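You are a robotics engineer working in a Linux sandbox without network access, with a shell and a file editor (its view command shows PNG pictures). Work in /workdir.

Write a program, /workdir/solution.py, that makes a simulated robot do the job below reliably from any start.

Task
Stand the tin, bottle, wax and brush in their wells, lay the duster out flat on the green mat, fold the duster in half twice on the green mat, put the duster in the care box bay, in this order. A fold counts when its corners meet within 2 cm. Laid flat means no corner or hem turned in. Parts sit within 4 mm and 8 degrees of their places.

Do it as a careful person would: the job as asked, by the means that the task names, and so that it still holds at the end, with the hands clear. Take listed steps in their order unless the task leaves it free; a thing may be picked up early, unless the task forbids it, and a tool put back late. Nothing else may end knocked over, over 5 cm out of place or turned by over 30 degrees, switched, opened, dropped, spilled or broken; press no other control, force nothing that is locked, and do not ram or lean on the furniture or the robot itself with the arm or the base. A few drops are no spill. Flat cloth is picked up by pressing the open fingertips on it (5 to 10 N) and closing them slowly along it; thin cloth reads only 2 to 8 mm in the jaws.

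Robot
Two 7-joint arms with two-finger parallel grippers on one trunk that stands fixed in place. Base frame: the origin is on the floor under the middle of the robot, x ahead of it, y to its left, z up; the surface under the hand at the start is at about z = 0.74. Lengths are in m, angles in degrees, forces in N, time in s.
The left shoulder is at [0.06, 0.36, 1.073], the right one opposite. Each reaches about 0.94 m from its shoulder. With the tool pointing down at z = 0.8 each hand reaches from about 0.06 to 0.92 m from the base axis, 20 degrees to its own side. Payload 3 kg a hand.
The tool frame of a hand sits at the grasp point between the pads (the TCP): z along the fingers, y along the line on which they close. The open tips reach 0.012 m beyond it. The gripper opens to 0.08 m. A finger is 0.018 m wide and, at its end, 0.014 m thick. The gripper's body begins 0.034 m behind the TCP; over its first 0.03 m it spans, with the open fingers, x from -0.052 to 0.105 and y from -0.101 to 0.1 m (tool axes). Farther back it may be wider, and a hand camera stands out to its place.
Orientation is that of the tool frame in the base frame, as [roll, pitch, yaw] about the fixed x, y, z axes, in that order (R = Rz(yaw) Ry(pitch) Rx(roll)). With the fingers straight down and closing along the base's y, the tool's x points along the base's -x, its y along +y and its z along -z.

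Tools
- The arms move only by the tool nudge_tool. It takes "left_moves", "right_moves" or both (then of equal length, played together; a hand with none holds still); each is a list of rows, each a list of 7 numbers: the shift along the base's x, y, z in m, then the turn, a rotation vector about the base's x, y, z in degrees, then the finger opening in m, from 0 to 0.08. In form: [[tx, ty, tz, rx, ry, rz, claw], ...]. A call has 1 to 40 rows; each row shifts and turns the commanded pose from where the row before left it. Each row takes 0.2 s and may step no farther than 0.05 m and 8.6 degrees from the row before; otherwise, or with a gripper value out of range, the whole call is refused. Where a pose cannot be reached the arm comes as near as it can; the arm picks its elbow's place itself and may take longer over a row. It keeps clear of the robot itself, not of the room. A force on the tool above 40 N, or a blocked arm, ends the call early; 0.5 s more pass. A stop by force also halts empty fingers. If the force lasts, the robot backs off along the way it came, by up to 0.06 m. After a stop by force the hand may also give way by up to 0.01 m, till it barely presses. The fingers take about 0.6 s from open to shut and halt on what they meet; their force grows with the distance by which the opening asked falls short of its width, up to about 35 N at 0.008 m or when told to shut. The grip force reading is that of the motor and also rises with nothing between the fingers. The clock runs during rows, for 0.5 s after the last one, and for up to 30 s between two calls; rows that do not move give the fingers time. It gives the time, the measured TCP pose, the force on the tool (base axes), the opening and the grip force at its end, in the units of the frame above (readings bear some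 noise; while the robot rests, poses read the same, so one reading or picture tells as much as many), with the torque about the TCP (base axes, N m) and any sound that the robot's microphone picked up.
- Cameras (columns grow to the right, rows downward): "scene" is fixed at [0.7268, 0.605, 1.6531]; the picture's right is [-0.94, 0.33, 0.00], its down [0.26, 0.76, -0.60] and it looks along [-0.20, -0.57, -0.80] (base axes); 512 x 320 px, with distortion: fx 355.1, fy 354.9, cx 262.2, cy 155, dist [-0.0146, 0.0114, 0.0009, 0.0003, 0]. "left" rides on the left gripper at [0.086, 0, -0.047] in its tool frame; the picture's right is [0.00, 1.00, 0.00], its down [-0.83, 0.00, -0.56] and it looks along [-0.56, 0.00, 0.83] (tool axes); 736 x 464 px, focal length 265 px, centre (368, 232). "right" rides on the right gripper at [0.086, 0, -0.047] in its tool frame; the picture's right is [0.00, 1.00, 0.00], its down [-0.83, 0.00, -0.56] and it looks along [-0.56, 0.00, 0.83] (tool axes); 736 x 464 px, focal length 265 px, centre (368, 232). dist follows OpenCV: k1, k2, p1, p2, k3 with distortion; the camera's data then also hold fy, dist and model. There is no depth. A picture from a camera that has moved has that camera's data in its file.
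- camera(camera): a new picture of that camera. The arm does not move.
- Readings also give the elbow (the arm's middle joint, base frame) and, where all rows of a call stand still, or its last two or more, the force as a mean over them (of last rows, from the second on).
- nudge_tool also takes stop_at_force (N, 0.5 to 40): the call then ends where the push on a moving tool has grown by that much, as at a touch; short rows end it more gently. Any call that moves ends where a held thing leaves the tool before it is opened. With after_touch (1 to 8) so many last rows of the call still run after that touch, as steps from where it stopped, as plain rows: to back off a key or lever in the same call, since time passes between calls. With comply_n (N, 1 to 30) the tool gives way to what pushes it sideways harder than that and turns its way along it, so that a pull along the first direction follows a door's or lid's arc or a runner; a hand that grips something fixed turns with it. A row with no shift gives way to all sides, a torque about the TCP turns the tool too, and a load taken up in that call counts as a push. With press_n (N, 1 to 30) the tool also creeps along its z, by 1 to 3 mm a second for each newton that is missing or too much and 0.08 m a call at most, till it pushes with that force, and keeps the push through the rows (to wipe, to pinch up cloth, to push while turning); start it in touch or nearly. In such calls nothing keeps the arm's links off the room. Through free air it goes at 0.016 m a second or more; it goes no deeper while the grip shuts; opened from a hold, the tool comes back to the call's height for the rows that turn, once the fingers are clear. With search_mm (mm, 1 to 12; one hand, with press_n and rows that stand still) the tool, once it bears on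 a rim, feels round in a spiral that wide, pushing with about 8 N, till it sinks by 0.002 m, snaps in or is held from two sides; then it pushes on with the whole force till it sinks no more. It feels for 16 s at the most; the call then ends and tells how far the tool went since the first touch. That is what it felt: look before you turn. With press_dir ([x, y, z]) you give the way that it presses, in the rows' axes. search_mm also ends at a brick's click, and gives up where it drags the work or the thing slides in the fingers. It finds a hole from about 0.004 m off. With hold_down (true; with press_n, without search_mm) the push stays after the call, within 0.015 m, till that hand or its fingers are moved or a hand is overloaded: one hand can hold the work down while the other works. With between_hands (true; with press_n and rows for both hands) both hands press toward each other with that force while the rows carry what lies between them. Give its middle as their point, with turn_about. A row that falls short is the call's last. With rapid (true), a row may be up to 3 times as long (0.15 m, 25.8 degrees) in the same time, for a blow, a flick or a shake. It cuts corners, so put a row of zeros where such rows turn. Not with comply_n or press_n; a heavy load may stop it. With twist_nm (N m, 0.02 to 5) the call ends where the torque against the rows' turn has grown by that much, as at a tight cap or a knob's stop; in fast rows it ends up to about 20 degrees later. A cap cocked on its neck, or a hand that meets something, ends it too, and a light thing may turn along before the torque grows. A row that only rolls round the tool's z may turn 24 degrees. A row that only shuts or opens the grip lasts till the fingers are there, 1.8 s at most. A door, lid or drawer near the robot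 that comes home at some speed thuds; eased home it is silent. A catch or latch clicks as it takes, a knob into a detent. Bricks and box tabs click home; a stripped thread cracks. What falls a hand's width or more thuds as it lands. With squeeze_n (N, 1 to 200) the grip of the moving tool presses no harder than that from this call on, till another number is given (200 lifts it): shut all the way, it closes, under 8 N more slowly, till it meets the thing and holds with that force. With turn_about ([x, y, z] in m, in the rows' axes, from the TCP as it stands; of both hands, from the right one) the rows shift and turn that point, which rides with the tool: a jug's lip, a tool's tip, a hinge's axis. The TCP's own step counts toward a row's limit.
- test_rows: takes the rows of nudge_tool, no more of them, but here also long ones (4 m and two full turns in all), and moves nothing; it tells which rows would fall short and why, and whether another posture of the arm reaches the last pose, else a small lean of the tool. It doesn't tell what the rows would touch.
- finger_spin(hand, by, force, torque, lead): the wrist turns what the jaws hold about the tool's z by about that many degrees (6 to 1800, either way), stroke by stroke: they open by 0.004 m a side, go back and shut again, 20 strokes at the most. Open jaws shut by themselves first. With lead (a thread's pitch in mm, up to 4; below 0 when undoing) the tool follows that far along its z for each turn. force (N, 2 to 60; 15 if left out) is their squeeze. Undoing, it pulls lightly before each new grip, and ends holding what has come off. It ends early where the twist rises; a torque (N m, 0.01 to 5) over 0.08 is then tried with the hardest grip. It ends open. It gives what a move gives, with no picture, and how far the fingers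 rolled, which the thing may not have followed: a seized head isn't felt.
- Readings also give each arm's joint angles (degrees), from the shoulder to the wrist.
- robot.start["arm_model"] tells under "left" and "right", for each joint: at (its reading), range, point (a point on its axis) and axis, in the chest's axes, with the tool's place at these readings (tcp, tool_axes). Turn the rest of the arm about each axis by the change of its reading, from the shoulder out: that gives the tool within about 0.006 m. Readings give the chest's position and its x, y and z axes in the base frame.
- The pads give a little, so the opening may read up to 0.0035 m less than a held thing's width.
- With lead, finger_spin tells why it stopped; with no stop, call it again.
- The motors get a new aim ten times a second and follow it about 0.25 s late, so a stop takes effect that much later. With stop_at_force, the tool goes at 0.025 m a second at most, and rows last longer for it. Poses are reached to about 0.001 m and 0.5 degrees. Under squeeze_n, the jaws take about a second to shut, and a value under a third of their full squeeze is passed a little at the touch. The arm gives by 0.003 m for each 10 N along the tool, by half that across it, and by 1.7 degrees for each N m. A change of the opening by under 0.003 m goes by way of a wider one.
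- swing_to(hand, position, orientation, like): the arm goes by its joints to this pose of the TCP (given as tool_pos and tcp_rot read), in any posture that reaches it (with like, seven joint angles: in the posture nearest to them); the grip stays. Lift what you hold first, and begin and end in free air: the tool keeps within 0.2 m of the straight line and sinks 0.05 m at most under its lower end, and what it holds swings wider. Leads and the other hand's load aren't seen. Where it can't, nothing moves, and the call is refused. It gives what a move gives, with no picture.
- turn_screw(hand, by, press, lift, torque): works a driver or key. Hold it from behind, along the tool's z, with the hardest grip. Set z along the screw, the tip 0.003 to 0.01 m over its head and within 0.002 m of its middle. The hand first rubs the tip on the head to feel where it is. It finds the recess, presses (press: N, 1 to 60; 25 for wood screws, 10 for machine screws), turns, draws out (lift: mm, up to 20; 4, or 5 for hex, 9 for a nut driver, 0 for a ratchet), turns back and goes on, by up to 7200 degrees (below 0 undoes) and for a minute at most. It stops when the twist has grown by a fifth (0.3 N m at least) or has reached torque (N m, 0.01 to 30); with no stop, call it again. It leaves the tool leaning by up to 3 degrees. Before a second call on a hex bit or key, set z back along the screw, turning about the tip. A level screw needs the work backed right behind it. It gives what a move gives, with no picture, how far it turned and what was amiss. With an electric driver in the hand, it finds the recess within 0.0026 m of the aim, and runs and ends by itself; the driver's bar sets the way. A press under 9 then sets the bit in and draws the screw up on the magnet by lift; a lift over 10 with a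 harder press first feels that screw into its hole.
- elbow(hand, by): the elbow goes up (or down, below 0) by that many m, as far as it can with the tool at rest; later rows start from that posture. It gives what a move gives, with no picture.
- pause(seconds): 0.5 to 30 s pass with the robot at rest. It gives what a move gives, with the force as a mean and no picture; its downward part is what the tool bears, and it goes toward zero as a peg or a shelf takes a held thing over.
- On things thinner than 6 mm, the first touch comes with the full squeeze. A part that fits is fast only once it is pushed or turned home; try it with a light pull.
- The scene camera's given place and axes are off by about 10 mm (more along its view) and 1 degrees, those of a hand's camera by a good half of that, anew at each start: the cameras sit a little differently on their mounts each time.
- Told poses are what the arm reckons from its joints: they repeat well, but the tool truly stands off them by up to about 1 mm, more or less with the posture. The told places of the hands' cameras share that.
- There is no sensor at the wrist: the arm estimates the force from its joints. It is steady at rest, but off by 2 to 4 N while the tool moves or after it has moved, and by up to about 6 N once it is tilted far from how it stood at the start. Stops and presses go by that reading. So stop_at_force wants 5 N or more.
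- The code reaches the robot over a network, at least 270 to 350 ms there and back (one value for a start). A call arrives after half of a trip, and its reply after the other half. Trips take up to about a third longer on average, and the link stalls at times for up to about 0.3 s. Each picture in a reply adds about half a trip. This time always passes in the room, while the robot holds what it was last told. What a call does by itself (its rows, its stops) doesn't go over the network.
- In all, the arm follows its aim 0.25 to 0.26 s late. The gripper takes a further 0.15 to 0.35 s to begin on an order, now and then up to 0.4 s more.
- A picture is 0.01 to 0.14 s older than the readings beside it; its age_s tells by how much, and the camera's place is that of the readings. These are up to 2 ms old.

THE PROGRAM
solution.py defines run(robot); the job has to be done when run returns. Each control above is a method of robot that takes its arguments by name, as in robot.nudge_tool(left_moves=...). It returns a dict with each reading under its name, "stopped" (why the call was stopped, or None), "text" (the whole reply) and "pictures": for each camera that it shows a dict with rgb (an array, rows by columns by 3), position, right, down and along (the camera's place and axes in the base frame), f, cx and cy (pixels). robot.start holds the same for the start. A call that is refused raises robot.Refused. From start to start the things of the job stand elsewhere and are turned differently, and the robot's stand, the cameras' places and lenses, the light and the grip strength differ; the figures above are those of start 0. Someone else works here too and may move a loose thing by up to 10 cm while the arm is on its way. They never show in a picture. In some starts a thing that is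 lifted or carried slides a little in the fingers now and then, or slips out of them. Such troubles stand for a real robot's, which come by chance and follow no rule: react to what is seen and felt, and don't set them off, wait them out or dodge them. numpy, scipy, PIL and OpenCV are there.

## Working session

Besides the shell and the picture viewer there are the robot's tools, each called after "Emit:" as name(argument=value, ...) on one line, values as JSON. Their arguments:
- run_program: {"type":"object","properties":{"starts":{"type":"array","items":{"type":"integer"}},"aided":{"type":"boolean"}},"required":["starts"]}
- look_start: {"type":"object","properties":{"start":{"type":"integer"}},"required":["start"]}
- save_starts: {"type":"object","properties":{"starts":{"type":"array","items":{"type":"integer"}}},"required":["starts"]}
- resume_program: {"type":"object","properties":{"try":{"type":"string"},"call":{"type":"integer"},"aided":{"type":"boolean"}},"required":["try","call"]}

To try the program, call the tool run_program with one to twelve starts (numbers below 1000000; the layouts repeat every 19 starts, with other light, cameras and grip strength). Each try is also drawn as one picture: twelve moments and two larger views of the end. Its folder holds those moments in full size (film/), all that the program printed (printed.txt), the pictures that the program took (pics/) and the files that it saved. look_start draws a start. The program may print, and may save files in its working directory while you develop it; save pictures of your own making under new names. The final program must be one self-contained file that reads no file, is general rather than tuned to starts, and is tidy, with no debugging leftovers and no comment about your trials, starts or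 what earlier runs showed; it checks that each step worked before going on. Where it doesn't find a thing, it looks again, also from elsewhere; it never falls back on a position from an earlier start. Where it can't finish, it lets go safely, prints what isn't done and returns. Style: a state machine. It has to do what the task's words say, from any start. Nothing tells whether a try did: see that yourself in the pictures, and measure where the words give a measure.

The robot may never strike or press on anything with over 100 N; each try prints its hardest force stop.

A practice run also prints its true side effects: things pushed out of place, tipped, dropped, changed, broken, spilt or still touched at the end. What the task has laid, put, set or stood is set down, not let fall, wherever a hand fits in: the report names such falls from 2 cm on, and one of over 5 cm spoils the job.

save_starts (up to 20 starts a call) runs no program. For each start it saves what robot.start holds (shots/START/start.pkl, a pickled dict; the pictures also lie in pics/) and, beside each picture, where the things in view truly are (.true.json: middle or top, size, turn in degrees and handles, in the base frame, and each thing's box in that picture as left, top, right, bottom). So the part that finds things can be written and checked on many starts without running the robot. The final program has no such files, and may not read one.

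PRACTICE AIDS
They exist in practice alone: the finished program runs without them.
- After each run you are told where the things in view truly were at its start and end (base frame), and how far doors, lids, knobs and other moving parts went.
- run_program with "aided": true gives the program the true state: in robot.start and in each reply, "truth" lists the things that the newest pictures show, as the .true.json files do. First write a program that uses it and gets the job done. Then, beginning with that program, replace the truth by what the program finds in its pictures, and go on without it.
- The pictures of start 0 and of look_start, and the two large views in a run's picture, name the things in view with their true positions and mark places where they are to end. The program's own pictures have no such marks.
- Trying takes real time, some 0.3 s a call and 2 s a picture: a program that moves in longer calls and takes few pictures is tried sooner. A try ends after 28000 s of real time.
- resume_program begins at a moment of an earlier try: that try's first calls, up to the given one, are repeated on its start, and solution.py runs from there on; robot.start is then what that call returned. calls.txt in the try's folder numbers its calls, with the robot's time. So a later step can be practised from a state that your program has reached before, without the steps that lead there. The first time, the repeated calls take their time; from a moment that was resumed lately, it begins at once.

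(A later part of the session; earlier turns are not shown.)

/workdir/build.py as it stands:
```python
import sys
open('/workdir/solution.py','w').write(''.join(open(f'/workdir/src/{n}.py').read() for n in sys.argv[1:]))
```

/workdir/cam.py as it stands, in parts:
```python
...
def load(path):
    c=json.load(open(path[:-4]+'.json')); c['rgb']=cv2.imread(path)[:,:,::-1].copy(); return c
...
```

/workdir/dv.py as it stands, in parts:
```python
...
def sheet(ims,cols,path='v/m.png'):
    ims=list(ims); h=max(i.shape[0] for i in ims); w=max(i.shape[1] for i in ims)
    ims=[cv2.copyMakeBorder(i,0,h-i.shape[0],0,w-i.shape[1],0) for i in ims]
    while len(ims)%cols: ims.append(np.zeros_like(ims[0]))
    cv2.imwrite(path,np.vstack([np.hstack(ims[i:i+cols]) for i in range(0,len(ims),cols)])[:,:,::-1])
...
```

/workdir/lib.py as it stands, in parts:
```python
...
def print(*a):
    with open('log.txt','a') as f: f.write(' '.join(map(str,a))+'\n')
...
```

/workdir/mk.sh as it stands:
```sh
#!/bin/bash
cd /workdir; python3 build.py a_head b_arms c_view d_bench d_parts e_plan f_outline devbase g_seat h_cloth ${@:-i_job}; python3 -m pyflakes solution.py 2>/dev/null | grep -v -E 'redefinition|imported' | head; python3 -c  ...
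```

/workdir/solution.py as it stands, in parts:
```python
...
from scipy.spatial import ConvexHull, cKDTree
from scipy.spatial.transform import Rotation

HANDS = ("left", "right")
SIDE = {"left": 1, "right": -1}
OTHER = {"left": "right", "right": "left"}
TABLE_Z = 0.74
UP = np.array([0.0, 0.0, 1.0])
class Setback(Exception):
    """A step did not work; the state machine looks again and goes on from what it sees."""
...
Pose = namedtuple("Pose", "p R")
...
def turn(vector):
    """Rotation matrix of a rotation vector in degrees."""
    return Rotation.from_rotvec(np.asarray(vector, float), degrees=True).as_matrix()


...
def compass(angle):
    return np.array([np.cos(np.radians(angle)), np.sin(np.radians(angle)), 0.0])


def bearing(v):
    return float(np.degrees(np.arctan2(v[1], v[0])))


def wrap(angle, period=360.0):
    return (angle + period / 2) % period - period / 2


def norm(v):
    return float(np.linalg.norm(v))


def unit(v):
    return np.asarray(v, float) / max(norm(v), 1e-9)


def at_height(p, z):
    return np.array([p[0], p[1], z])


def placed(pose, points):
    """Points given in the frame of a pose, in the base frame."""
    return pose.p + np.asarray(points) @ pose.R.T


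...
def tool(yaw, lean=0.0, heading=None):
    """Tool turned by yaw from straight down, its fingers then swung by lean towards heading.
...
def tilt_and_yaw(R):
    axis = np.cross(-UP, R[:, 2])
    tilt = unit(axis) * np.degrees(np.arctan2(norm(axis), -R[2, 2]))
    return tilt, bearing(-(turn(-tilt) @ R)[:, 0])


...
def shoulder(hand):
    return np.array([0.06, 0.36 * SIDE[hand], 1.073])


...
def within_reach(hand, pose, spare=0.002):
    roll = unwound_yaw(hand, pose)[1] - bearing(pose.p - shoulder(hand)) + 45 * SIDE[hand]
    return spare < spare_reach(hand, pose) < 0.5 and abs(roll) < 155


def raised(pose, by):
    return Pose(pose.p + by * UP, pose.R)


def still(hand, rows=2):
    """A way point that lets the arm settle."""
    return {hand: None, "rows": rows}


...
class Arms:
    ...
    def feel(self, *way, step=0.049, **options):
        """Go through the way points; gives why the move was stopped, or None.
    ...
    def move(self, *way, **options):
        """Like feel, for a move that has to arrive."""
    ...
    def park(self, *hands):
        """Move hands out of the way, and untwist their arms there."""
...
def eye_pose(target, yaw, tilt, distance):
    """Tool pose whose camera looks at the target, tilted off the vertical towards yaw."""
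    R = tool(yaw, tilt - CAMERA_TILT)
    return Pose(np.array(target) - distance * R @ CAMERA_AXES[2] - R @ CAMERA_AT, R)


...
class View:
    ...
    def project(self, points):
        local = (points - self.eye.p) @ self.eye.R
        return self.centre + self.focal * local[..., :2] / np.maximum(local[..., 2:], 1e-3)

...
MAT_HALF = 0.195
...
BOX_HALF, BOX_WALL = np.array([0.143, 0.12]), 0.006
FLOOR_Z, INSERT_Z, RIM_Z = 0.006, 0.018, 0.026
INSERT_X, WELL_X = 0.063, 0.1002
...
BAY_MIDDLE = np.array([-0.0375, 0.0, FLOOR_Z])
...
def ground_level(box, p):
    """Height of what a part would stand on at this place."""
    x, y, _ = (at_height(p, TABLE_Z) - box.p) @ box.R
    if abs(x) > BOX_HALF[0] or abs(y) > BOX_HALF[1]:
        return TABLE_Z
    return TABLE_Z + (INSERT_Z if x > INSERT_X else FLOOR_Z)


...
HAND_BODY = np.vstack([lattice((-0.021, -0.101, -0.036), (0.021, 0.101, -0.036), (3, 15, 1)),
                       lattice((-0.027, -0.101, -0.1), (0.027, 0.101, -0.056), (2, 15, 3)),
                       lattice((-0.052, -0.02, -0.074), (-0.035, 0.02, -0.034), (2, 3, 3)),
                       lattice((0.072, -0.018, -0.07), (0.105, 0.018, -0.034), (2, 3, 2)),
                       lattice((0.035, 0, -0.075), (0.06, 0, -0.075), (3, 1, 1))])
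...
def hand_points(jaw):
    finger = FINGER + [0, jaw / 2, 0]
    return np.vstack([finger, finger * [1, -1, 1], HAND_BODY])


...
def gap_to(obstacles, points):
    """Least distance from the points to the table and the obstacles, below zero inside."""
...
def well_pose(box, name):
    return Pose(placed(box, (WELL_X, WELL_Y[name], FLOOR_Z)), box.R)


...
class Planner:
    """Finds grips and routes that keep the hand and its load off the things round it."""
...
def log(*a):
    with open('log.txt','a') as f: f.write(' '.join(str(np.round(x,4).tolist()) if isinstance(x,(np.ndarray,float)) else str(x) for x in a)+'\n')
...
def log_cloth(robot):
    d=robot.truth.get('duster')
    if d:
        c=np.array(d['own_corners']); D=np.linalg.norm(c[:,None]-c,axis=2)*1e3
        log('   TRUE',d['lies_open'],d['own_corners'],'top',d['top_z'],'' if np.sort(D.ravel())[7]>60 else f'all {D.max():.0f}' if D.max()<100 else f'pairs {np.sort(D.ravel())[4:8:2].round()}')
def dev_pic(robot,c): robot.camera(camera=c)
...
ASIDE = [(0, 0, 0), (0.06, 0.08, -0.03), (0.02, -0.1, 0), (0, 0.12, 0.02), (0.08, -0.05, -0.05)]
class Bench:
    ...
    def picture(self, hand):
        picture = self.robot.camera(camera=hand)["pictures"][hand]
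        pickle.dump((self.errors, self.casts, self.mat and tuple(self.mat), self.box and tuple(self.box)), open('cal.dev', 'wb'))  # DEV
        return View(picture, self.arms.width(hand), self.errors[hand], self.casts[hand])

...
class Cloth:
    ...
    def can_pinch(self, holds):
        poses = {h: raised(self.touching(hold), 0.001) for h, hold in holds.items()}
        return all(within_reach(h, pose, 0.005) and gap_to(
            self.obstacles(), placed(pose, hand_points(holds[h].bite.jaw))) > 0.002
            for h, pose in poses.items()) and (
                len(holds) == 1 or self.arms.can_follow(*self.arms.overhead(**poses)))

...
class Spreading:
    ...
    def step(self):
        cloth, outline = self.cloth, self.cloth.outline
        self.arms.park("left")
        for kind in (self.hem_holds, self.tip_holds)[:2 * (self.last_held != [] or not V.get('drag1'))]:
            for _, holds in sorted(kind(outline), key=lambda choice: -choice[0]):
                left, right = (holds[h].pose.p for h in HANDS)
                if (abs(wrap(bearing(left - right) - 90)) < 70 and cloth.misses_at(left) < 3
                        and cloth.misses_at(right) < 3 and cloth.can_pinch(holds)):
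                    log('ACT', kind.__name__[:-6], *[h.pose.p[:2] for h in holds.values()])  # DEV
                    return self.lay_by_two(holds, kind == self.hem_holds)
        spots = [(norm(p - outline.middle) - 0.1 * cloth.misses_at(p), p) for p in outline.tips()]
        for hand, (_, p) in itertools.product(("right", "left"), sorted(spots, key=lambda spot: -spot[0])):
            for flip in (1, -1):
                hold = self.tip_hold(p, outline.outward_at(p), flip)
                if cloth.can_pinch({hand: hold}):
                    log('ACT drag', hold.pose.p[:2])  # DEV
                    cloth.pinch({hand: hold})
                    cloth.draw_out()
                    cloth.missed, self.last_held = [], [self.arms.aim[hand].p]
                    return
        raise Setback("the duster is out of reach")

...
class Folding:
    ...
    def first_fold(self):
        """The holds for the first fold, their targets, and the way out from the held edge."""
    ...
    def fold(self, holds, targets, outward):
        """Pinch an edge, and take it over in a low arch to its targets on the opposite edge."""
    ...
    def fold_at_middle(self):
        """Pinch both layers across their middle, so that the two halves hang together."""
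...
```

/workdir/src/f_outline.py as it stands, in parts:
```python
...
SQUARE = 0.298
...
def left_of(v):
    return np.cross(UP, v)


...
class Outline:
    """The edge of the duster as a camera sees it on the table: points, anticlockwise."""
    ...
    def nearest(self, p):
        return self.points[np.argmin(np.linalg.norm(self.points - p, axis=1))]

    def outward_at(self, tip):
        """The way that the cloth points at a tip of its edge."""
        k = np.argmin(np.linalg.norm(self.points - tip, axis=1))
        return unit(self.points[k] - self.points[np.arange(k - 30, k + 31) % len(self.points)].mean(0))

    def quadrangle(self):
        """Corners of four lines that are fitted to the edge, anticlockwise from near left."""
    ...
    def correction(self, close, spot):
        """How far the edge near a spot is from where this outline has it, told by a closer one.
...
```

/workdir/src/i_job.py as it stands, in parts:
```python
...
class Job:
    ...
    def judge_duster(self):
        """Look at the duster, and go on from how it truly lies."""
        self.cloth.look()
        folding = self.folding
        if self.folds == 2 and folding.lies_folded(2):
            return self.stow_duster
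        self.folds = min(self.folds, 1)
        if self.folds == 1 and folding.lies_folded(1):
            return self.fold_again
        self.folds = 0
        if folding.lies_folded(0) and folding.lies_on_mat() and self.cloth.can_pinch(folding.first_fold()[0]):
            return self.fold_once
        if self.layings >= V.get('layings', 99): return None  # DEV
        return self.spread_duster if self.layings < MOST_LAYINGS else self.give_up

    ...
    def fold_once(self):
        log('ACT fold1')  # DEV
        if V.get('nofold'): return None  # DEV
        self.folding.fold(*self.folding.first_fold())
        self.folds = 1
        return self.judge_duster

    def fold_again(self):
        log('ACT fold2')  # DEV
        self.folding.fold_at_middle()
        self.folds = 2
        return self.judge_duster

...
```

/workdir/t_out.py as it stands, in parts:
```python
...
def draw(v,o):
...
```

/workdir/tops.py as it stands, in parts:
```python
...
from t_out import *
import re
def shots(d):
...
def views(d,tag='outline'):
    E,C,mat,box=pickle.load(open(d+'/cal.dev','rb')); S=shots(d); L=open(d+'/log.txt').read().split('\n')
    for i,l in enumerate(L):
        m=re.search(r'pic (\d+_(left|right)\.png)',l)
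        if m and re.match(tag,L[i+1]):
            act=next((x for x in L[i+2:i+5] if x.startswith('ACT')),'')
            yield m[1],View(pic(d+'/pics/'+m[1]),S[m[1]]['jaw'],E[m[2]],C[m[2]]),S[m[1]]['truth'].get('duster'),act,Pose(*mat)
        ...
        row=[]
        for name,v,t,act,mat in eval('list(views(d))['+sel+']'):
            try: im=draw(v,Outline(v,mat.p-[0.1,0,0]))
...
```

```bash
cd /workdir && cp src/h_cloth.py src/old_h_cloth3.py && cat > src/h_cloth.py <<'E'


# ------------------------------------------------------------------ holding the duster

# How to pinch: the opening, the TCP's way in from the edge, the layers under the fingers, and
# the least width which tells that they are all held.
Bite = namedtuple("Bite", "jaw inset layers least")
Hold = namedtuple("Hold", "pose bite")
TIP_BITE = Bite(0.045, 0.022, 2, 0.0008)
HEM_BITE = Bite(0.04, 0.012, 1, 0.0008)
FOLD_BITES = (Bite(0.05, 0.0, 1, 0.0015), Bite(0.06, 0.0, 2, 0.003))
SPINE_BITE = Bite(0.06, 0.026, 4, 0.0015)
LEAST_SPAN = 0.17
LAY_Z = TABLE_Z + 0.03
V = {}  # DEV


def edge_hold(p, outward, prefer, bite):
    """The hold whose jaws close across an edge at p, with its yaw nearest to the one given."""
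    return Hold(Pose(p - bite.inset * outward, tool(prefer + wrap(bearing(outward) + 90 - prefer, 180))), bite)


def yaw_of(pose):
    return tilt_and_yaw(pose.R)[1]


def on_tiptoe(pose, jaw, z):
    """The pose, raised or lowered until the lowest point of the hand is at this height."""
    return raised(pose, z - placed(pose, hand_points(jaw))[:, 2].min())


class Cloth:
    """Sees the duster, pinches it up, carries it and lets it go."""

    def __init__(self, bench):
        self.bench, self.arms = bench, bench.arms
        self.outline = None
        self.holds = {}
        self.missed = []

    def on_mat(self, x, y, z=TABLE_Z):
        """A point given from the middle of the mat, along its edges as seen from the robot."""
        return at_height(placed(self.bench.mat, (x, y, 0)), z)

    def obstacles(self):
        return Planner(self.bench.box, self.bench.parts, None).obstacles(None)

    def look(self, spot=None):
        """Take the duster's outline from straight above."""
        spot = self.on_mat(-0.08, 0) if spot is None else spot
        for aside in (*ASIDE, (0, 0.35, 0), (0, -0.25, 0)):
            hand = "left" if (spot + aside)[1] > max(0.0, self.bench.mat.p[1] + 0.2) else "right"
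            view = self.bench.look(hand, eye_pose(spot + aside, 180, 0, 0.42))
            try:
                self.outline = Outline(view, spot + aside)
            except Setback:
                continue
            log('outline', self.outline.area / SQUARE ** 2, self.outline.whole, [(np.round(c.p[:2], 3).tolist(), round(c.angle), np.round(c.runs, 2).tolist(), round(c.blunt * 1000)) for c in self.outline.corners()]); log_cloth(self.bench.robot)  # DEV
            if self.outline.whole:
                return self.outline
            spot = at_height(self.outline.middle - [0.09, 0, 0], TABLE_Z)
        raise Setback("the duster is not wholly in sight")

    def reaching(self, hand, p, yaw):
        """The pose with the least lean at which the hand gets to a point."""
        heading, obstacles = bearing(p - shoulder(hand)), self.obstacles()
        for lean, swerve in itertools.product(range(0, 61, 3), (0, 15, -15, 30, -30)):
            pose = Pose(p, tool(yaw, lean, heading + swerve))
            if within_reach(hand, pose, 0.005) and gap_to(obstacles, placed(pose, HAND_BODY)) > 0.008:
                return pose
        raise Setback("the way for the duster is out of reach")

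    def touching(self, hold):
        """The pose of a hold when the fingertips are just over the cloth."""
        ground = ground_level(self.bench.box, hold.pose.p)
        return on_tiptoe(hold.pose, hold.bite.jaw, ground + 0.002 + 0.0008 * hold.bite.layers)

    def workable(self, holds):
        """The holds, leaning about their closing lines no more than reach and room ask; or None."""
        obstacles, choices = self.obstacles(), {h: [] for h in holds}
        for (hand, (pose, bite)), lean in itertools.product(holds.items(), (0, 9, -9, 18, -18, 27, -27)):
            hold = Hold(Pose(pose.p, turn(lean * pose.R[:, 1]) @ pose.R), bite)
            low = self.touching(hold)
            if within_reach(hand, low, 0.005) and gap_to(obstacles, placed(low, hand_points(bite.jaw))) > 0.002:
                choices[hand].append((lean ** 2, hold, low))
        for choice in sorted(itertools.product(*choices.values()), key=lambda c: sum(cost for cost, _, _ in c)):
            poses = {h: low for h, (_, _, low) in zip(holds, choice)}
            if len(holds) == 1 or (cdist(*map(arm_balls, poses, poses.values())).min() > LEAST_SPAN - 0.005
                                   and self.arms.can_follow(*self.arms.overhead(**poses))):
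                return {h: hold for h, (_, hold, _) in zip(holds, choice)}

    def misses_at(self, p):
        return sum(norm((p - spot)[:2]) < 0.035 for spot in self.missed)

    def pinch(self, holds):
        """Press open fingertips on the cloth and close them slowly, after a last look at it.

        Fingers that straddle a narrow tip stay just clear of the bare mat instead.
        """
        arms = self.arms
        self.missed += [hold.pose.p for hold in holds.values()]
        arms.park(*[h for h in HANDS if h not in holds])
        above = {h: Pose(at_height(hold.pose.p, 0.84), hold.pose.R) for h, hold in holds.items()}
        arms.move(*arms.overhead(**above), *[still(h) for h in holds])
        low, pressing = {}, []
        for hand, hold in holds.items():
            close = Outline(self.bench.picture(hand), hold.pose.p, 0.1)
            shift = self.outline.correction(close, hold.pose.p)
            low[hand] = Pose(self.touching(hold).p + shift, hold.pose.R)
            tips = placed(hold.pose, [(0, s * (hold.bite.jaw / 2 + 0.005), 0) for s in (1, -1)])
            log('shift', hand, shift * 1000, [round(self.outline.depth(p) * 1000) for p in tips], 'lean', round(norm(tilt_and_yaw(hold.pose.R)[0])))  # DEV
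            if max(map(self.outline.depth, tips)) > 0.008:
                pressing.append(hand)
        arms.move({**{h: at_height(low[h].p, 0.82) for h in holds}, **{h + "_jaw": holds[h].bite.jaw for h in holds}, "rows": 2},
                  {h: raised(low[h], 0.012) for h in holds}, {**low, "step": 0.004}, step=0.02)
        self.holds = holds
        self.close([h for h in holds if h not in pressing], -0.0015)
        self.close(pressing, 0, press_n=8)
        log('pinched', [arms.width(h) * 1000 for h in holds], pressing); log_cloth(self.bench.robot)  # DEV
        arms.feel({h: raised(arms.aim[h], 0.03) for h in holds}, *[still(h) for h in holds], step=0.01)
        log('lifted', [arms.width(h) * 1000 for h in holds])  # DEV
        self.missed[-len(holds):] = [hold.pose.p for h, hold in holds.items() if arms.width(h) < 0.0008]
        if min(map(arms.width, holds)) < 0.0008:
            raise Setback("the fingers took up no cloth")

    def close(self, hands, settle, **options):
        """Shut jaws at an even pace: the rows creep, so that none of them waits for the fingers."""
        if hands:
            start = {h: raised(self.arms.aim[h], settle) for h in hands}
            count = int(min(self.holds[h].bite.jaw for h in hands) / V.get('pace', 0.004))
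            self.arms.move({**start, "rows": 3}, *[
                {**{h: placed(start[h], (V.get('creep', 0.0003) * (k % 2), 0, 0)) for h in hands},
                 **{h + "_jaw": (1 - k / count) * self.holds[h].bite.jaw for h in hands}} for k in range(1, count + 1)],
                {**dict.fromkeys(hands), "rows": 4}, **options)

    def carry(self, way, step=0.035):
        """Go through way points that map hands to a point and a yaw, leaning as needed."""
        arms = self.arms
        arms.move(*[{h: goal if isinstance(goal, Pose) else self.reaching(h, *goal) for h, goal in point.items()}
                    for point in way], step=step)
        arms.aim.update({h: arms.pose(h) for h in self.holds})
        if any(arms.width(h) < hold.bite.least for h, hold in self.holds.items()):
            raise Setback("the duster is not fully in the jaws")

    def let_go(self, ahead=None):
        """Open the jaws; with a way ahead, stroke the hem that they held out flat."""
        arms, holds = self.arms, self.holds
        arms.move({**{h + "_jaw": V.get('open', 0.025) for h in holds}, "rows": 4})
        self.holds = {}
        if ahead is not None:
            log_cloth(self.bench.robot)  # DEV
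            arms.feel(*[{h: self.skimming(h, arms.aim[h].p + s * HEM_BITE.jaw * ahead) for h in holds}
                        for s in (0, V.get('sweep', 1))], step=0.015)
        arms.move({h: raised(arms.aim[h], 0.08) for h in holds}, step=0.025)
        log_cloth(self.bench.robot)  # DEV

    def skimming(self, hand, p):
        """The pose in which the hand passes as low over the cloth as it can."""
        try:
            pose = self.reaching(hand, at_height(p, LAY_Z), yaw_of(self.arms.aim[hand]))
        except Setback:
            pose = self.arms.aim[hand]
        return on_tiptoe(pose, 0.025, TABLE_Z + V.get('skim', 0.004))

    def put_down(self):
        """Lay whatever the hands still hold of the duster down, and open them."""
        arms = self.arms
        if not self.holds:
            return
        holding = [h for h in self.holds if arms.width(h) > 0.0008]
        if len(holding) == 1 and arms.aim[holding[0]].p[2] > 0.87:
            self.holds = {holding[0]: self.holds[holding[0]]}
            arms.park(OTHER[holding[0]])
            return self.draw_out()
        if holding:
            arms.feel({h: at_height(arms.aim[h].p, LAY_Z + 0.005) for h in holding}, step=0.02)
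        self.let_go()

    def draw_out(self):
        """Hang the duster from the one hand that holds it, and draw it out across the mat."""
        (hand,) = self.holds
        now, yaw = self.arms.aim[hand], -90 * SIDE[hand]
        line = np.clip(0.57 - self.bench.mat.p[0], -0.08, 0.0)
        start = self.on_mat(line, 0.2, 1.16)
        end = self.on_mat(line - 0.03, -0.22 if hand == "right" else 0.0, LAY_Z)
        self.carry([{hand: (at_height(now.p, max(0.9, now.p[2])), yaw_of(now))},
                    {hand: (at_height((now.p + start) / 2, 1.17), yaw)}, {hand: (start, yaw)}], 0.045)
        self.carry([{hand: (start + s * (end - start), yaw)} for s in np.linspace(0, 1, 6)[1:]])
        self.let_go()


# ------------------------------------------------------------------ laying the duster out

# A way to lift the duster by both hands; `aside` is how far left of them its middle will hang.
Lift = namedtuple("Lift", "worth holds is_hem aside")


class Spreading:
    """Opens the duster by hanging it between both hands, at last by the two ends of one hem."""

    def __init__(self, cloth):
        self.cloth, self.arms = cloth, cloth.arms
        self.last_held = None

    def choose(self):
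        """The most promising lift that the hands can make, or None."""
        cloth = self.cloth
        for lift in sorted((*self.hem_lifts(), *self.tip_lifts()), key=lambda lift: -lift.worth):
            left, right = (lift.holds[h].pose.p for h in HANDS)
            if abs(wrap(bearing(left - right) - 90)) < 80 and max(map(cloth.misses_at, (left, right))) < 3:
                holds = cloth.workable(lift.holds)
                if holds:
                    return lift._replace(holds=holds)

    def step(self):
        cloth, outline = self.cloth, self.cloth.outline
        self.arms.park("left")
        lift = self.choose()
        if lift:
            log('ACT', 'hem' if lift.is_hem else 'tip', *[h.pose.p[:2] for h in lift.holds.values()], round(lift.worth, 3))  # DEV
            return self.lay_by_two(lift)
        tips = sorted(outline.tips(), key=lambda p: 0.1 * cloth.misses_at(p) - norm(p - outline.middle))
        for hand, p, flip in itertools.product(("right", "left"), tips, (1, -1)):
            holds = cloth.workable({hand: self.tip_hold(p, outline.outward_at(p), flip)})
            if holds:
                log('ACT drag', p[:2])  # DEV
                cloth.pinch(holds)
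                cloth.draw_out()
                cloth.missed, self.last_held = [], None
                return
        raise Setback("the duster is out of reach")

    def tip_hold(self, p, outward, flip=1):
        """The hold whose jaws close across a tip of the duster; deeper where one has failed."""
        inset = TIP_BITE.inset + 0.012 * self.cloth.misses_at(p - TIP_BITE.inset * outward)
        return Hold(Pose(p - inset * outward, tool(bearing(-flip * outward))), TIP_BITE)

    def hem_hold(self, hand, p, outward):
        """The hold whose jaws close across a hem; deeper where one has failed."""
        more = 0.008 * self.cloth.misses_at(p)
        return edge_hold(p, outward, -90 * SIDE[hand], HEM_BITE._replace(jaw=HEM_BITE.jaw + more, inset=HEM_BITE.inset + more))

    def is_last_fold(self, *points):
        """Whether points lie along the line that the duster last hung from, doubled."""
        return self.last_held is not None and self.cloth.outline.area < 0.8 * SQUARE ** 2 and (
            cdist(points, np.linspace(*self.last_held, 20)).min(1).max() < 0.07)

    def hem_lifts(self):
        """Lifts by two points of a long stretch of hem that starts at a square corner."""
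        outline, best = self.cloth.outline, V.get('margin', 0.016)
        for corner in filter(is_square, outline.corners()):
            for arm, run, side in zip(corner.arms, corner.runs, (1, -1)):
                along = unit(outline.nearest(corner.p + min(run, SQUARE) * arm) - corner.p)
                outward = -side * left_of(along)
                if run > SQUARE + 0.02 or self.is_last_fold(corner.p, corner.p + run * along):
                    continue
                for first, last in itertools.product({best, 0.016}, min(run, SQUARE) - np.arange(0.016, 0.12, 0.0145)):
                    ends = [corner.p + first * along, outline.nearest(corner.p + last * along)]
                    if last - first > LEAST_SPAN and outline.depth(ends[1] - 0.036 * outward) > 0.003:
                        worth = (0.5 - abs(first - best) - abs(SQUARE - best - last) - 0.04 * outward[0]
                                 - 0.04 * sum(map(self.cloth.misses_at, ends)))
                        yield Lift(worth, {h: self.hem_hold(h, p, outward) for h, p in zip(HANDS, sorted(ends, key=lambda p: -p[1]))},
                                   True, np.sign(along[1]) * (SQUARE - first - last) / 2)

    def tip_lifts(self):
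        """Lifts by two tips of the edge, the more like the ends of one hem the better."""
        outline = self.cloth.outline
        corners = list(filter(is_square, outline.corners()))
        for ends in itertools.combinations(outline.tips(), 2):
            ends = sorted(ends, key=lambda p: -p[1])
            along, span, holds = unit(ends[0] - ends[1]), norm(ends[0] - ends[1]), {}
            if span < LEAST_SPAN + 0.02 or self.is_last_fold(*ends):
                continue
            worth = min(span, 0.25, 0.56 - span)
            for hand, p in zip(HANDS, ends):
                holds[hand] = self.tip_hold(p, unit(outline.outward_at(p) + SIDE[hand] * along))
                worth += 0.1 * norm(p - outline.points[outline.round_about(p)].mean(0)) / 0.022 * V.get('sharp', 0.3) - 0.03 * self.cloth.misses_at(p)
                for corner in corners:
                    k = int(np.argmin([SIDE[hand] * arm @ along for arm in corner.arms]))
                    arm = corner.arms[k]
                    if norm(corner.p - p) < 0.015 and outline.area > 0.33 * SQUARE ** 2 and -SIDE[hand] * arm @ along > 0.8:
                        holds[hand] = self.hem_hold(hand, corner.p + 0.016 * arm, (2 * k - 1) * left_of(arm))
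                        worth += 0.03
            yield Lift(worth, holds, False, 0.0)

    def pull_taut(self, heading):
        """Draw the hands apart until the duster between them pulls."""
        arms, across = self.arms, compass(heading + 90)
        room = 0.38 - norm(arms.aim["left"].p - arms.aim["right"].p)
        arms.feel({h: arms.aim[h].p + SIDE[h] * room / 2 * across for h in HANDS}, step=V.get('pull', 0.002), stop_at_force=6)
        log('taut', norm(arms.pose("left").p - arms.pose("right").p), bool(arms.reading['stopped']), arms.reading['left_ft_force'], arms.reading['right_ft_force'])  # DEV
        return norm(arms.pose("left").p - arms.pose("right").p) - 0.006

    def lay_by_two(self, lift):
        """Hang the duster between both hands and lay it down, moving away from the robot."""
        cloth, arms, mat = self.cloth, self.arms, self.cloth.bench.mat
        cloth.pinch(lift.holds)
        cloth.missed = []
        left, right = (arms.pose(h).p for h in HANDS)
        span, ahead = norm(left - right) - 0.003, bearing(mat.R[:, 0])

        def pair(middle, z, heading):
            return {h: (at_height(middle + SIDE[h] * span / 2 * compass(heading + 90), z),
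                        heading - 90 * SIDE[h]) for h in HANDS}

        near = np.clip(0.42 - mat.p[0], 0.022 - MAT_HALF, 0.05 - MAT_HALF) - 0.03 * (not lift.is_hem)
        aside = np.clip(norm((mat.p - shoulder("left"))[:2]) - 0.76, 0, 0.02) - lift.aside
        depth = SQUARE - 0.03
        start, top = cloth.on_mat(near - 0.06, aside), TABLE_Z + depth + 0.035
        middle, heading = (left + right) / 2, bearing(left - right) - 90
        rise = [{h: Pose(p, arms.aim[h].R) for h, (p, _) in pair(middle, 0.82, heading).items()}]
        rise += [pair(middle + s * (start - middle), min(top + 0.02, 0.87 + 0.45 * s), heading + s * (ahead - heading))
                 for s in (0.35, 0.6, 0.8, 1)]
        cloth.carry(rise, 0.04)
        if not lift.is_hem:
            span = self.pull_taut(ahead)
            depth *= min(1, (SQUARE - 0.025) / span)
            aside = min(aside, 0.155 - span / 2)
            cloth.carry([pair(start, top, ahead)])
        log('hanging', span); log_cloth(cloth.bench.robot)  # DEV
        end, top = cloth.on_mat(near + depth, aside), TABLE_Z + depth + 0.035
        cloth.carry([pair(start + s * (end - start), top + s * (LAY_Z - top), ahead)
                     for s in np.linspace(0, 1, 8)], 0.03)
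        self.last_held = [arms.aim[h].p for h in HANDS]
        cloth.let_go(compass(ahead) if lift.is_hem else None)


# ------------------------------------------------------------------ folding and stowing the duster

class Folding:
    """Folds the duster by lifting it along its middle and laying the two halves down together."""

    def __init__(self, cloth):
        self.cloth, self.arms = cloth, cloth.arms

    def lies_folded(self, folds):
        """Whether the outline is that of the duster with so many neat folds."""
        outline = self.cloth.outline
        ring = outline.quadrangle()
        sides = np.linalg.norm(ring - np.roll(ring, -1, 0), axis=1)
        wanted = SQUARE / np.array([(1, 1), (1, 2), (2, 2)][folds] * 2)
        log('sides', folds, (sides - wanted) * 1000, outline.area / np.prod(wanted[:2]), 'corner gaps', [round(-outline.depth(p) * 1000) for p in ring])  # DEV
        if folds == 0:
            return (abs(sides - wanted).max() < 0.014 and outline.area > 0.945 * SQUARE ** 2
                    and min(map(outline.depth, ring)) > -0.011)
        return abs(sides - wanted).max() < 0.02 and abs(outline.area / np.prod(wanted[:2]) - 1) < 0.12

    def lies_on_mat(self):
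        mat = self.cloth.bench.mat
        return abs((self.cloth.outline.points - mat.p) @ mat.R)[:, :2].max() < MAT_HALF

    def side_points(self, share):
        """Points on the right and the left edge, this share of the way from the near edge."""
        near_left, near_right, far_right, far_left = self.cloth.outline.quadrangle()
        return near_right + share * (far_right - near_right), near_left + share * (far_left - near_left)

    def first_holds(self):
        """Holds near both ends of the line that halves the flat duster, or None."""
        right, left = self.side_points(0.5 + V.get('bias1', 0))
        along = unit(left - right)
        return self.cloth.workable({h: edge_hold(p - SIDE[h] * V.get('in1', 0.035) * along, left_of(along), -90 * SIDE[h], V.get('bite1', FOLD_BITES[0]))
                                    for h, p in zip(HANDS, (left, right))})

    def lay_hanging(self, length, foot, ahead, drag):
        """Lift the duster by the fold that is held, and lay it down with its hems at the foot."""
        cloth, starts = self.cloth, {h: self.arms.pose(h) for h in self.cloth.holds}
        middle = np.mean([pose.p for pose in starts.values()], 0)
        yaws = {h: yaw_of(pose) + wrap(bearing(ahead) + 90 - yaw_of(pose), 180) for h, pose in starts.items()}
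        top = TABLE_Z + RIM_Z * (foot[2] > TABLE_Z) + length + 0.04

        def held_at(p):
            return {h: (p + SIDE[h] * max(0, norm(pose.p - middle) - 0.001) * left_of(ahead), yaws[h]) for h, pose in starts.items()}

        foot = foot - drag * ahead
        cloth.carry([{h: (at_height(pose.p, top), yaw_of(pose)) for h, pose in starts.items()}], 0.025)
        dev_pic(cloth.bench.robot, 'scene'); log('hanging', [self.arms.width(h) * 1000 for h in starts]); log_cloth(cloth.bench.robot)  # DEV
        cloth.carry([held_at(at_height(foot, top))] + [
            held_at(foot + (length + drag) * (1 - s) * ahead + (0.018 + length * s ** V.get('pow', 0.8)) * UP)
            for s in np.linspace(1, 0, 7)], 0.025)
        log('laid'); log_cloth(cloth.bench.robot)  # DEV
        cloth.let_go()
        dev_pic(cloth.bench.robot, 'scene')  # DEV

    def fold_once(self, holds):
        cloth, mat = self.cloth, self.cloth.bench.mat
        cloth.pinch(holds)
        near = np.clip(0.45 - mat.p[0], 0.05 - MAT_HALF, 0.08 - MAT_HALF)
        self.lay_hanging((SQUARE - holds["left"].bite.jaw) / 2, cloth.on_mat(near, 0), mat.R[:, 0], V.get('drag1', 0.06))

    def fold_again(self):
        right, left = self.side_points(V.get('s', 0.4))
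        across, bite = unit(right - left), V.get('bite2', FOLD_BITES[1])
        hold = edge_hold((right + left) / 2, across, 0, bite)
        self.cloth.pinch({"right": hold})
        self.lay_hanging((norm(right - left) - bite.jaw) / 2, at_height(hold.pose.p - 0.08 * across, TABLE_Z), across,
                         V.get('drag', 0.06))

    def stow(self):
        """Hang the folded duster from its last fold, and lay it down in the bay the same way up."""
        box, share = self.cloth.bench.box, V.get('ss', 0.4)
        spine, hems = self.side_points(share)
        width, bite = norm(spine - hems), V.get('bite4', SPINE_BITE)
        self.cloth.pinch({"right": edge_hold(spine, unit(spine - hems), 0, bite)})
        self.lay_hanging(width - bite.inset - 0.01, placed(box, BAY_MIDDLE + [(share - 0.5) * SQUARE / 2, width / 2 - 0.01, 0]),
                         -box.R[:, 1], V.get('drag4', 0.03))

    def lies_in_bay(self):
        box = self.cloth.bench.box
        x, y, _ = ((self.cloth.outline.points - box.p) @ box.R).T
        return x.min() > BOX_WALL - BOX_HALF[0] and x.max() < INSERT_X and abs(y).max() < BOX_HALF[1] - BOX_WALL
E
python3 - <<'E'
s=open('/workdir/src/a_head.py').read()
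s=s.replace("from scipy.spatial.transform","from scipy.spatial.distance import cdist\nfrom scipy.spatial.transform")
open('/workdir/src/a_head.py','w').write(s)
s=open('/workdir/src/f_outline.py').read()
s=s.replace('''    def outward_at(self, tip):
        """The way that the cloth points at a tip of its edge."""
        k = np.argmin(np.linalg.norm(self.points - tip, axis=1))
        return unit(self.points[k] - self.points[np.arange(k - 30, k + 31) % len(self.points)].mean(0))
''','''    def jut(self, tip):
        """From the mean of the edge round a tip to the tip: the longer, the sharper it is."""
        k = np.argmin(np.linalg.norm(self.points - tip, axis=1))
        return self.points[k] - self.points[np.arange(k - 30, k + 31) % len(self.points)].mean(0)
''')
open('/workdir/src/f_outline.py','w').write(s)
s=open('/workdir/src/h_cloth.py').read()
s=s.replace("0.1 * norm(p - outline.points[outline.round_about(p)].mean(0)) / 0.022 * V.get('sharp', 0.3)","2 * norm(outline.jut(p))").replace("outline.outward_at(p)","unit(outline.jut(p))")
open('/workdir/src/h_cloth.py','w').write(s)
s=open('/workdir/src/i_job.py').read()
s=s.replace("self.cloth.can_pinch(folding.first_fold()[0])","folding.first_holds()").replace("self.folding.fold(*self.folding.first_fold())","self.folding.fold_once(self.folding.first_holds())").replace("self.folding.fold_at_middle()","self.folding.fold_again()")
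open('/workdir/src/i_job.py','w').write(s)
E
./mk.sh; grep -n "def ground_level" -A8 src/*.py | head -14; cat t_out.py | head -30
cat > t_pol.py <<'E'
# t_pol.py run-glob cols scale [slice]: what the policy would choose on logged states
from tops import *
import solution as S
S.log=lambda *a:None
class A:
    def can_follow(s,*a): return True
    def overhead(s,**k): return []
class B: arms=A()
ims=[]; cols=int(sys.argv[2]); sc=float(sys.argv[3]); sel=sys.argv[4] if len(sys.argv)>4 else ':'
S.V.update(eval(sys.argv[5]) if len(sys.argv)>5 else {})
for d in sorted(sum([glob.glob('runs/'+g) for g in sys.argv[1].split(',')],[]),key=lambda s:int(s.split('start')[-1])):
    E,C_,mat,box=pickle.load(open(d+'/cal.dev','rb')); b=B(); b.mat,b.box=Pose(*mat),Pose(*box); b.parts={n:S.well_pose(b.box,n) for n in S.PARTS}
    C=S.Cloth(b); sp=S.Spreading(C); F=S.Folding(C)
    L=open(d+'/log.txt').read().split('\n')
    for name,v,t,act,mat in eval('list(views(d))['+sel+']'):
        C.outline=S.Outline(v,mat.p-[0.1,0,0]); im=draw(v,C.outline)
        k=next(i for i,l in enumerate(L) if name in l); sp.last_held=None
        for i in range(k,0,-1):
            if L[i].startswith('ACT'): break
            if L[i].startswith('hanging'):
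                sp.last_held=[np.array(eval(re.search(r'(\[.*?\])',x)[1])) for x in L[i+2:i+4]]; break
        t0=time.time()
        if F.lies_folded(0): txt='flat'; holds=F.first_holds() or {}
        else:
            l=sp.choose(); txt='drag' if l is None else ('hem' if l.is_hem else 'tip')+f' {l.worth:.2f}'; holds=l.holds if l else {}
        for h,hold in holds.items():
            q=[tuple(np.round(v.project(S.at_height(S.placed(hold.pose,(0,s*hold.bite.jaw/2,0)),0.743))).astype(int)) for s in (1,-1)]
            cv2.line(im,*q,(0,0,0),4); txt+=f' {S.norm(S.tilt_and_yaw(hold.pose.R)[0]):.0f}'
        c=np.round(v.project(mat.p)).astype(int); x0,y0=np.clip(c[0]-165,0,736-330),np.clip(c[1]-140,0,464-290)
        im=im[y0:y0+290,x0:x0+330].copy(); cv2.putText(im,f"{d.split('start')[-1]}/{name[:3]} {txt}",(4,283),0,0.75,(255,255,0),2,cv2.LINE_AA)
        ims.append(cv2.resize(im,None,fx=sc,fy=sc,interpolation=cv2.INTER_AREA))
sheet(ims,cols); print(len(ims))
E
sed -i 's/^import re$/import re,time/' tops.py; time python3 t_pol.py '024_*' 7 0.6
```

```text
src/d_parts.py:156:def ground_level(box, p):
src/d_parts.py-157-    """Height of what a part would stand on at this place."""
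src/d_parts.py-158-    x, y, _ = (at_height(p, TABLE_Z) - box.p) @ box.R
src/d_parts.py-159-    if abs(x) > BOX_HALF[0] or abs(y) > BOX_HALF[1]:
src/d_parts.py-160-        return TABLE_Z
src/d_parts.py-161-    return TABLE_Z + (INSERT_Z if x > INSERT_X else FLOOR_Z)
src/d_parts.py-162-
src/d_parts.py-163-
src/d_parts.py-164-def likely_places(part, views, middle, half):
from dv import *
use('a_head','b_arms','c_view','d_bench','d_parts','e_plan','f_outline')
def draw(v,o):
    im=v.image.astype(np.uint8).copy()
    for u in v.project(o.points[::2]): cv2.circle(im,tuple(np.round(u).astype(int)),0,(255,255,0),-1)
    for c in o.corners():
        col=(255,0,0) if is_square(c) else (255,255,255); u=tuple(np.round(v.project(c.p)).astype(int))
        for a,r in zip(c.arms,c.runs):
            if is_square(c): cv2.line(im,u,tuple(np.round(v.project(c.p+a*r)).astype(int)),col,1,cv2.LINE_AA)
        cv2.circle(im,u,4,col,1); cv2.putText(im,f'{c.angle:.0f}/{c.blunt*1e3:.0f}',(u[0]+5,u[1]),0,0.4,col,1,cv2.LINE_AA)
    cv2.putText(im,f'{o.area/SQUARE**2:.2f}',(150,50),0,0.6,(255,255,0),1,cv2.LINE_AA); return im
if __name__=='__main__':
    fs=['007_start12/043','007_start13/044','007_start13/063','007_start18/043','007_start4/043','009_start0/009','010_start14/006','010_start10/006']
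    ims=[]
    for f in fs:
        d,k=f.split('/'); v=View(pic(f'runs/{d}/pics/{k}_right.png'),0.08); o=Outline(v,v.eye.p); ims.append(draw(v,o)[20:400,130:610])
        if k=='063': print([ (c.p.round(3),c.runs) for c in o.corners()],o.frame())
    sheet(ims,4)
49
real	0m5.637s
user	0m5.464s
sys	0m0.381s
```

View /workdir/v/m.png

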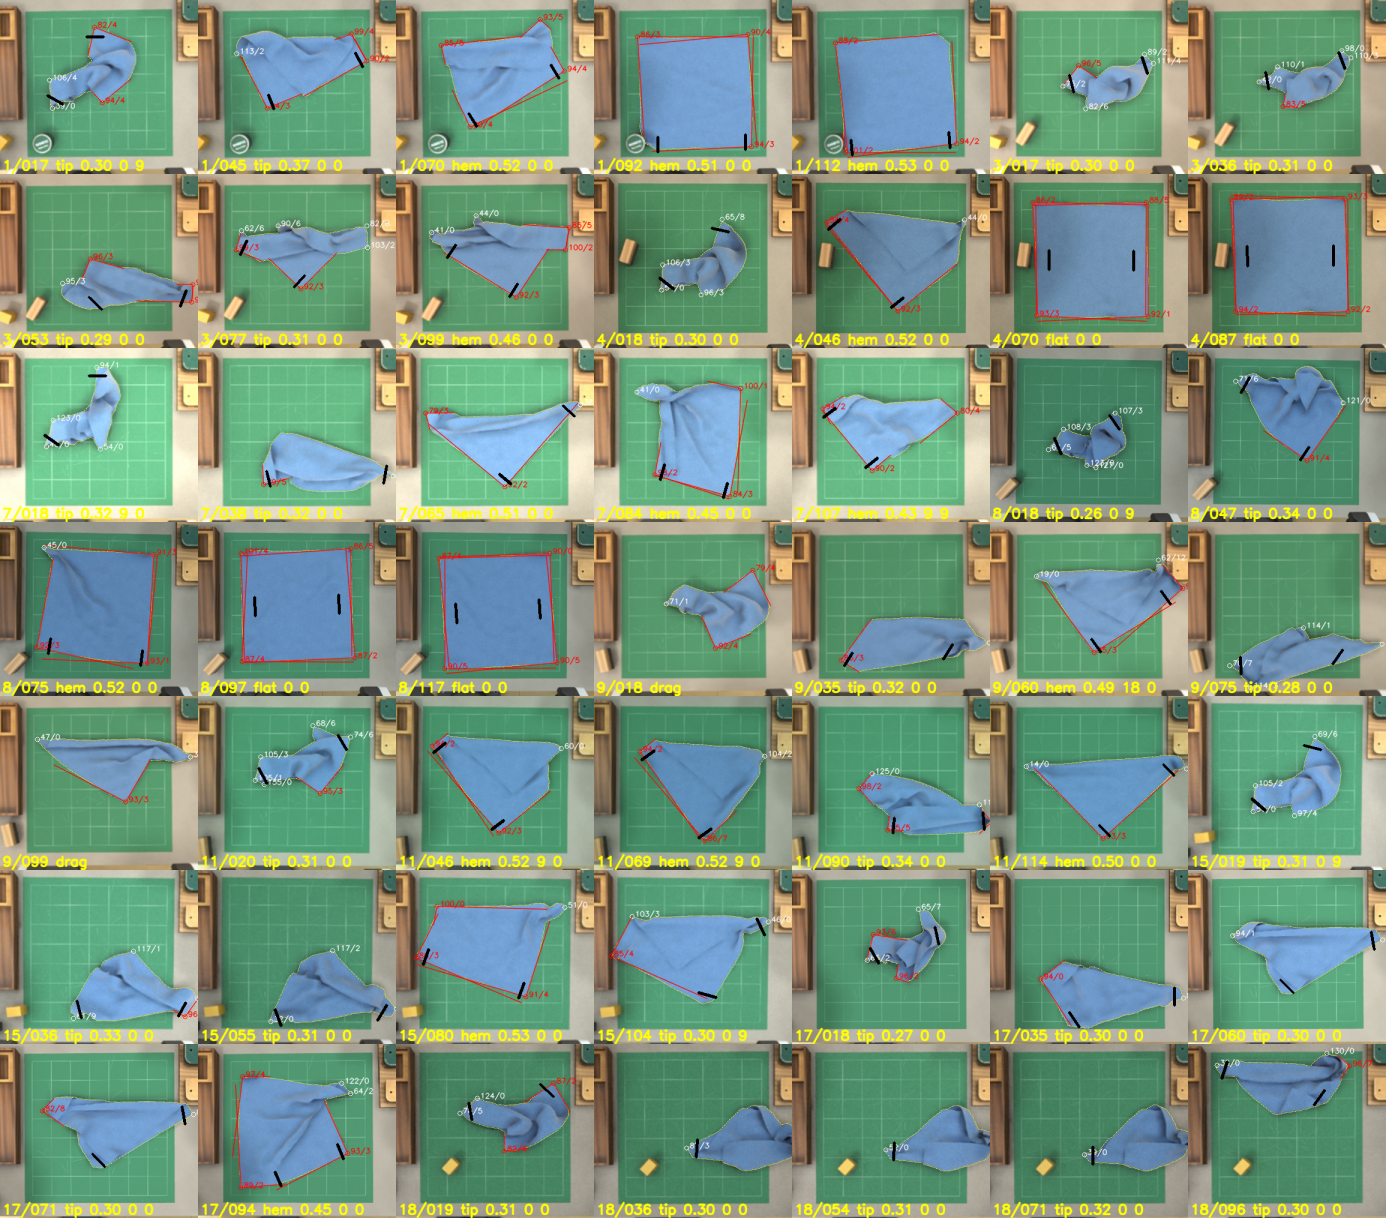

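```bash
cd /workdir && python3 - <<'E'
s=open('/workdir/src/i_job.py').read()
s=s.replace("""        self.folds = min(self.folds, 1)
        if self.folds == 1 and folding.lies_folded(1):
            return self.fold_again
""","""        self.folds = min(self.folds, 1)
        if self.folds == 1 and folding.lies_folded(1):
            return self.fold_again
        if self.folds and V.get('once'): return None  # DEV
""")
open('/workdir/src/i_job.py','w').write(s)
E
cat > variants.txt <<'E'
{'all':dict(skip=1,layings=6,setbacks=4,once=1),
 3:dict(), 7:dict(margin=0.045), 8:dict(margin=0.045), 9:dict(), 11:dict(), 15:dict(margin=0.045), 17:dict(), 4:dict(margin=0.045)}
E
./mk.sh
```

```text
(no output)
```

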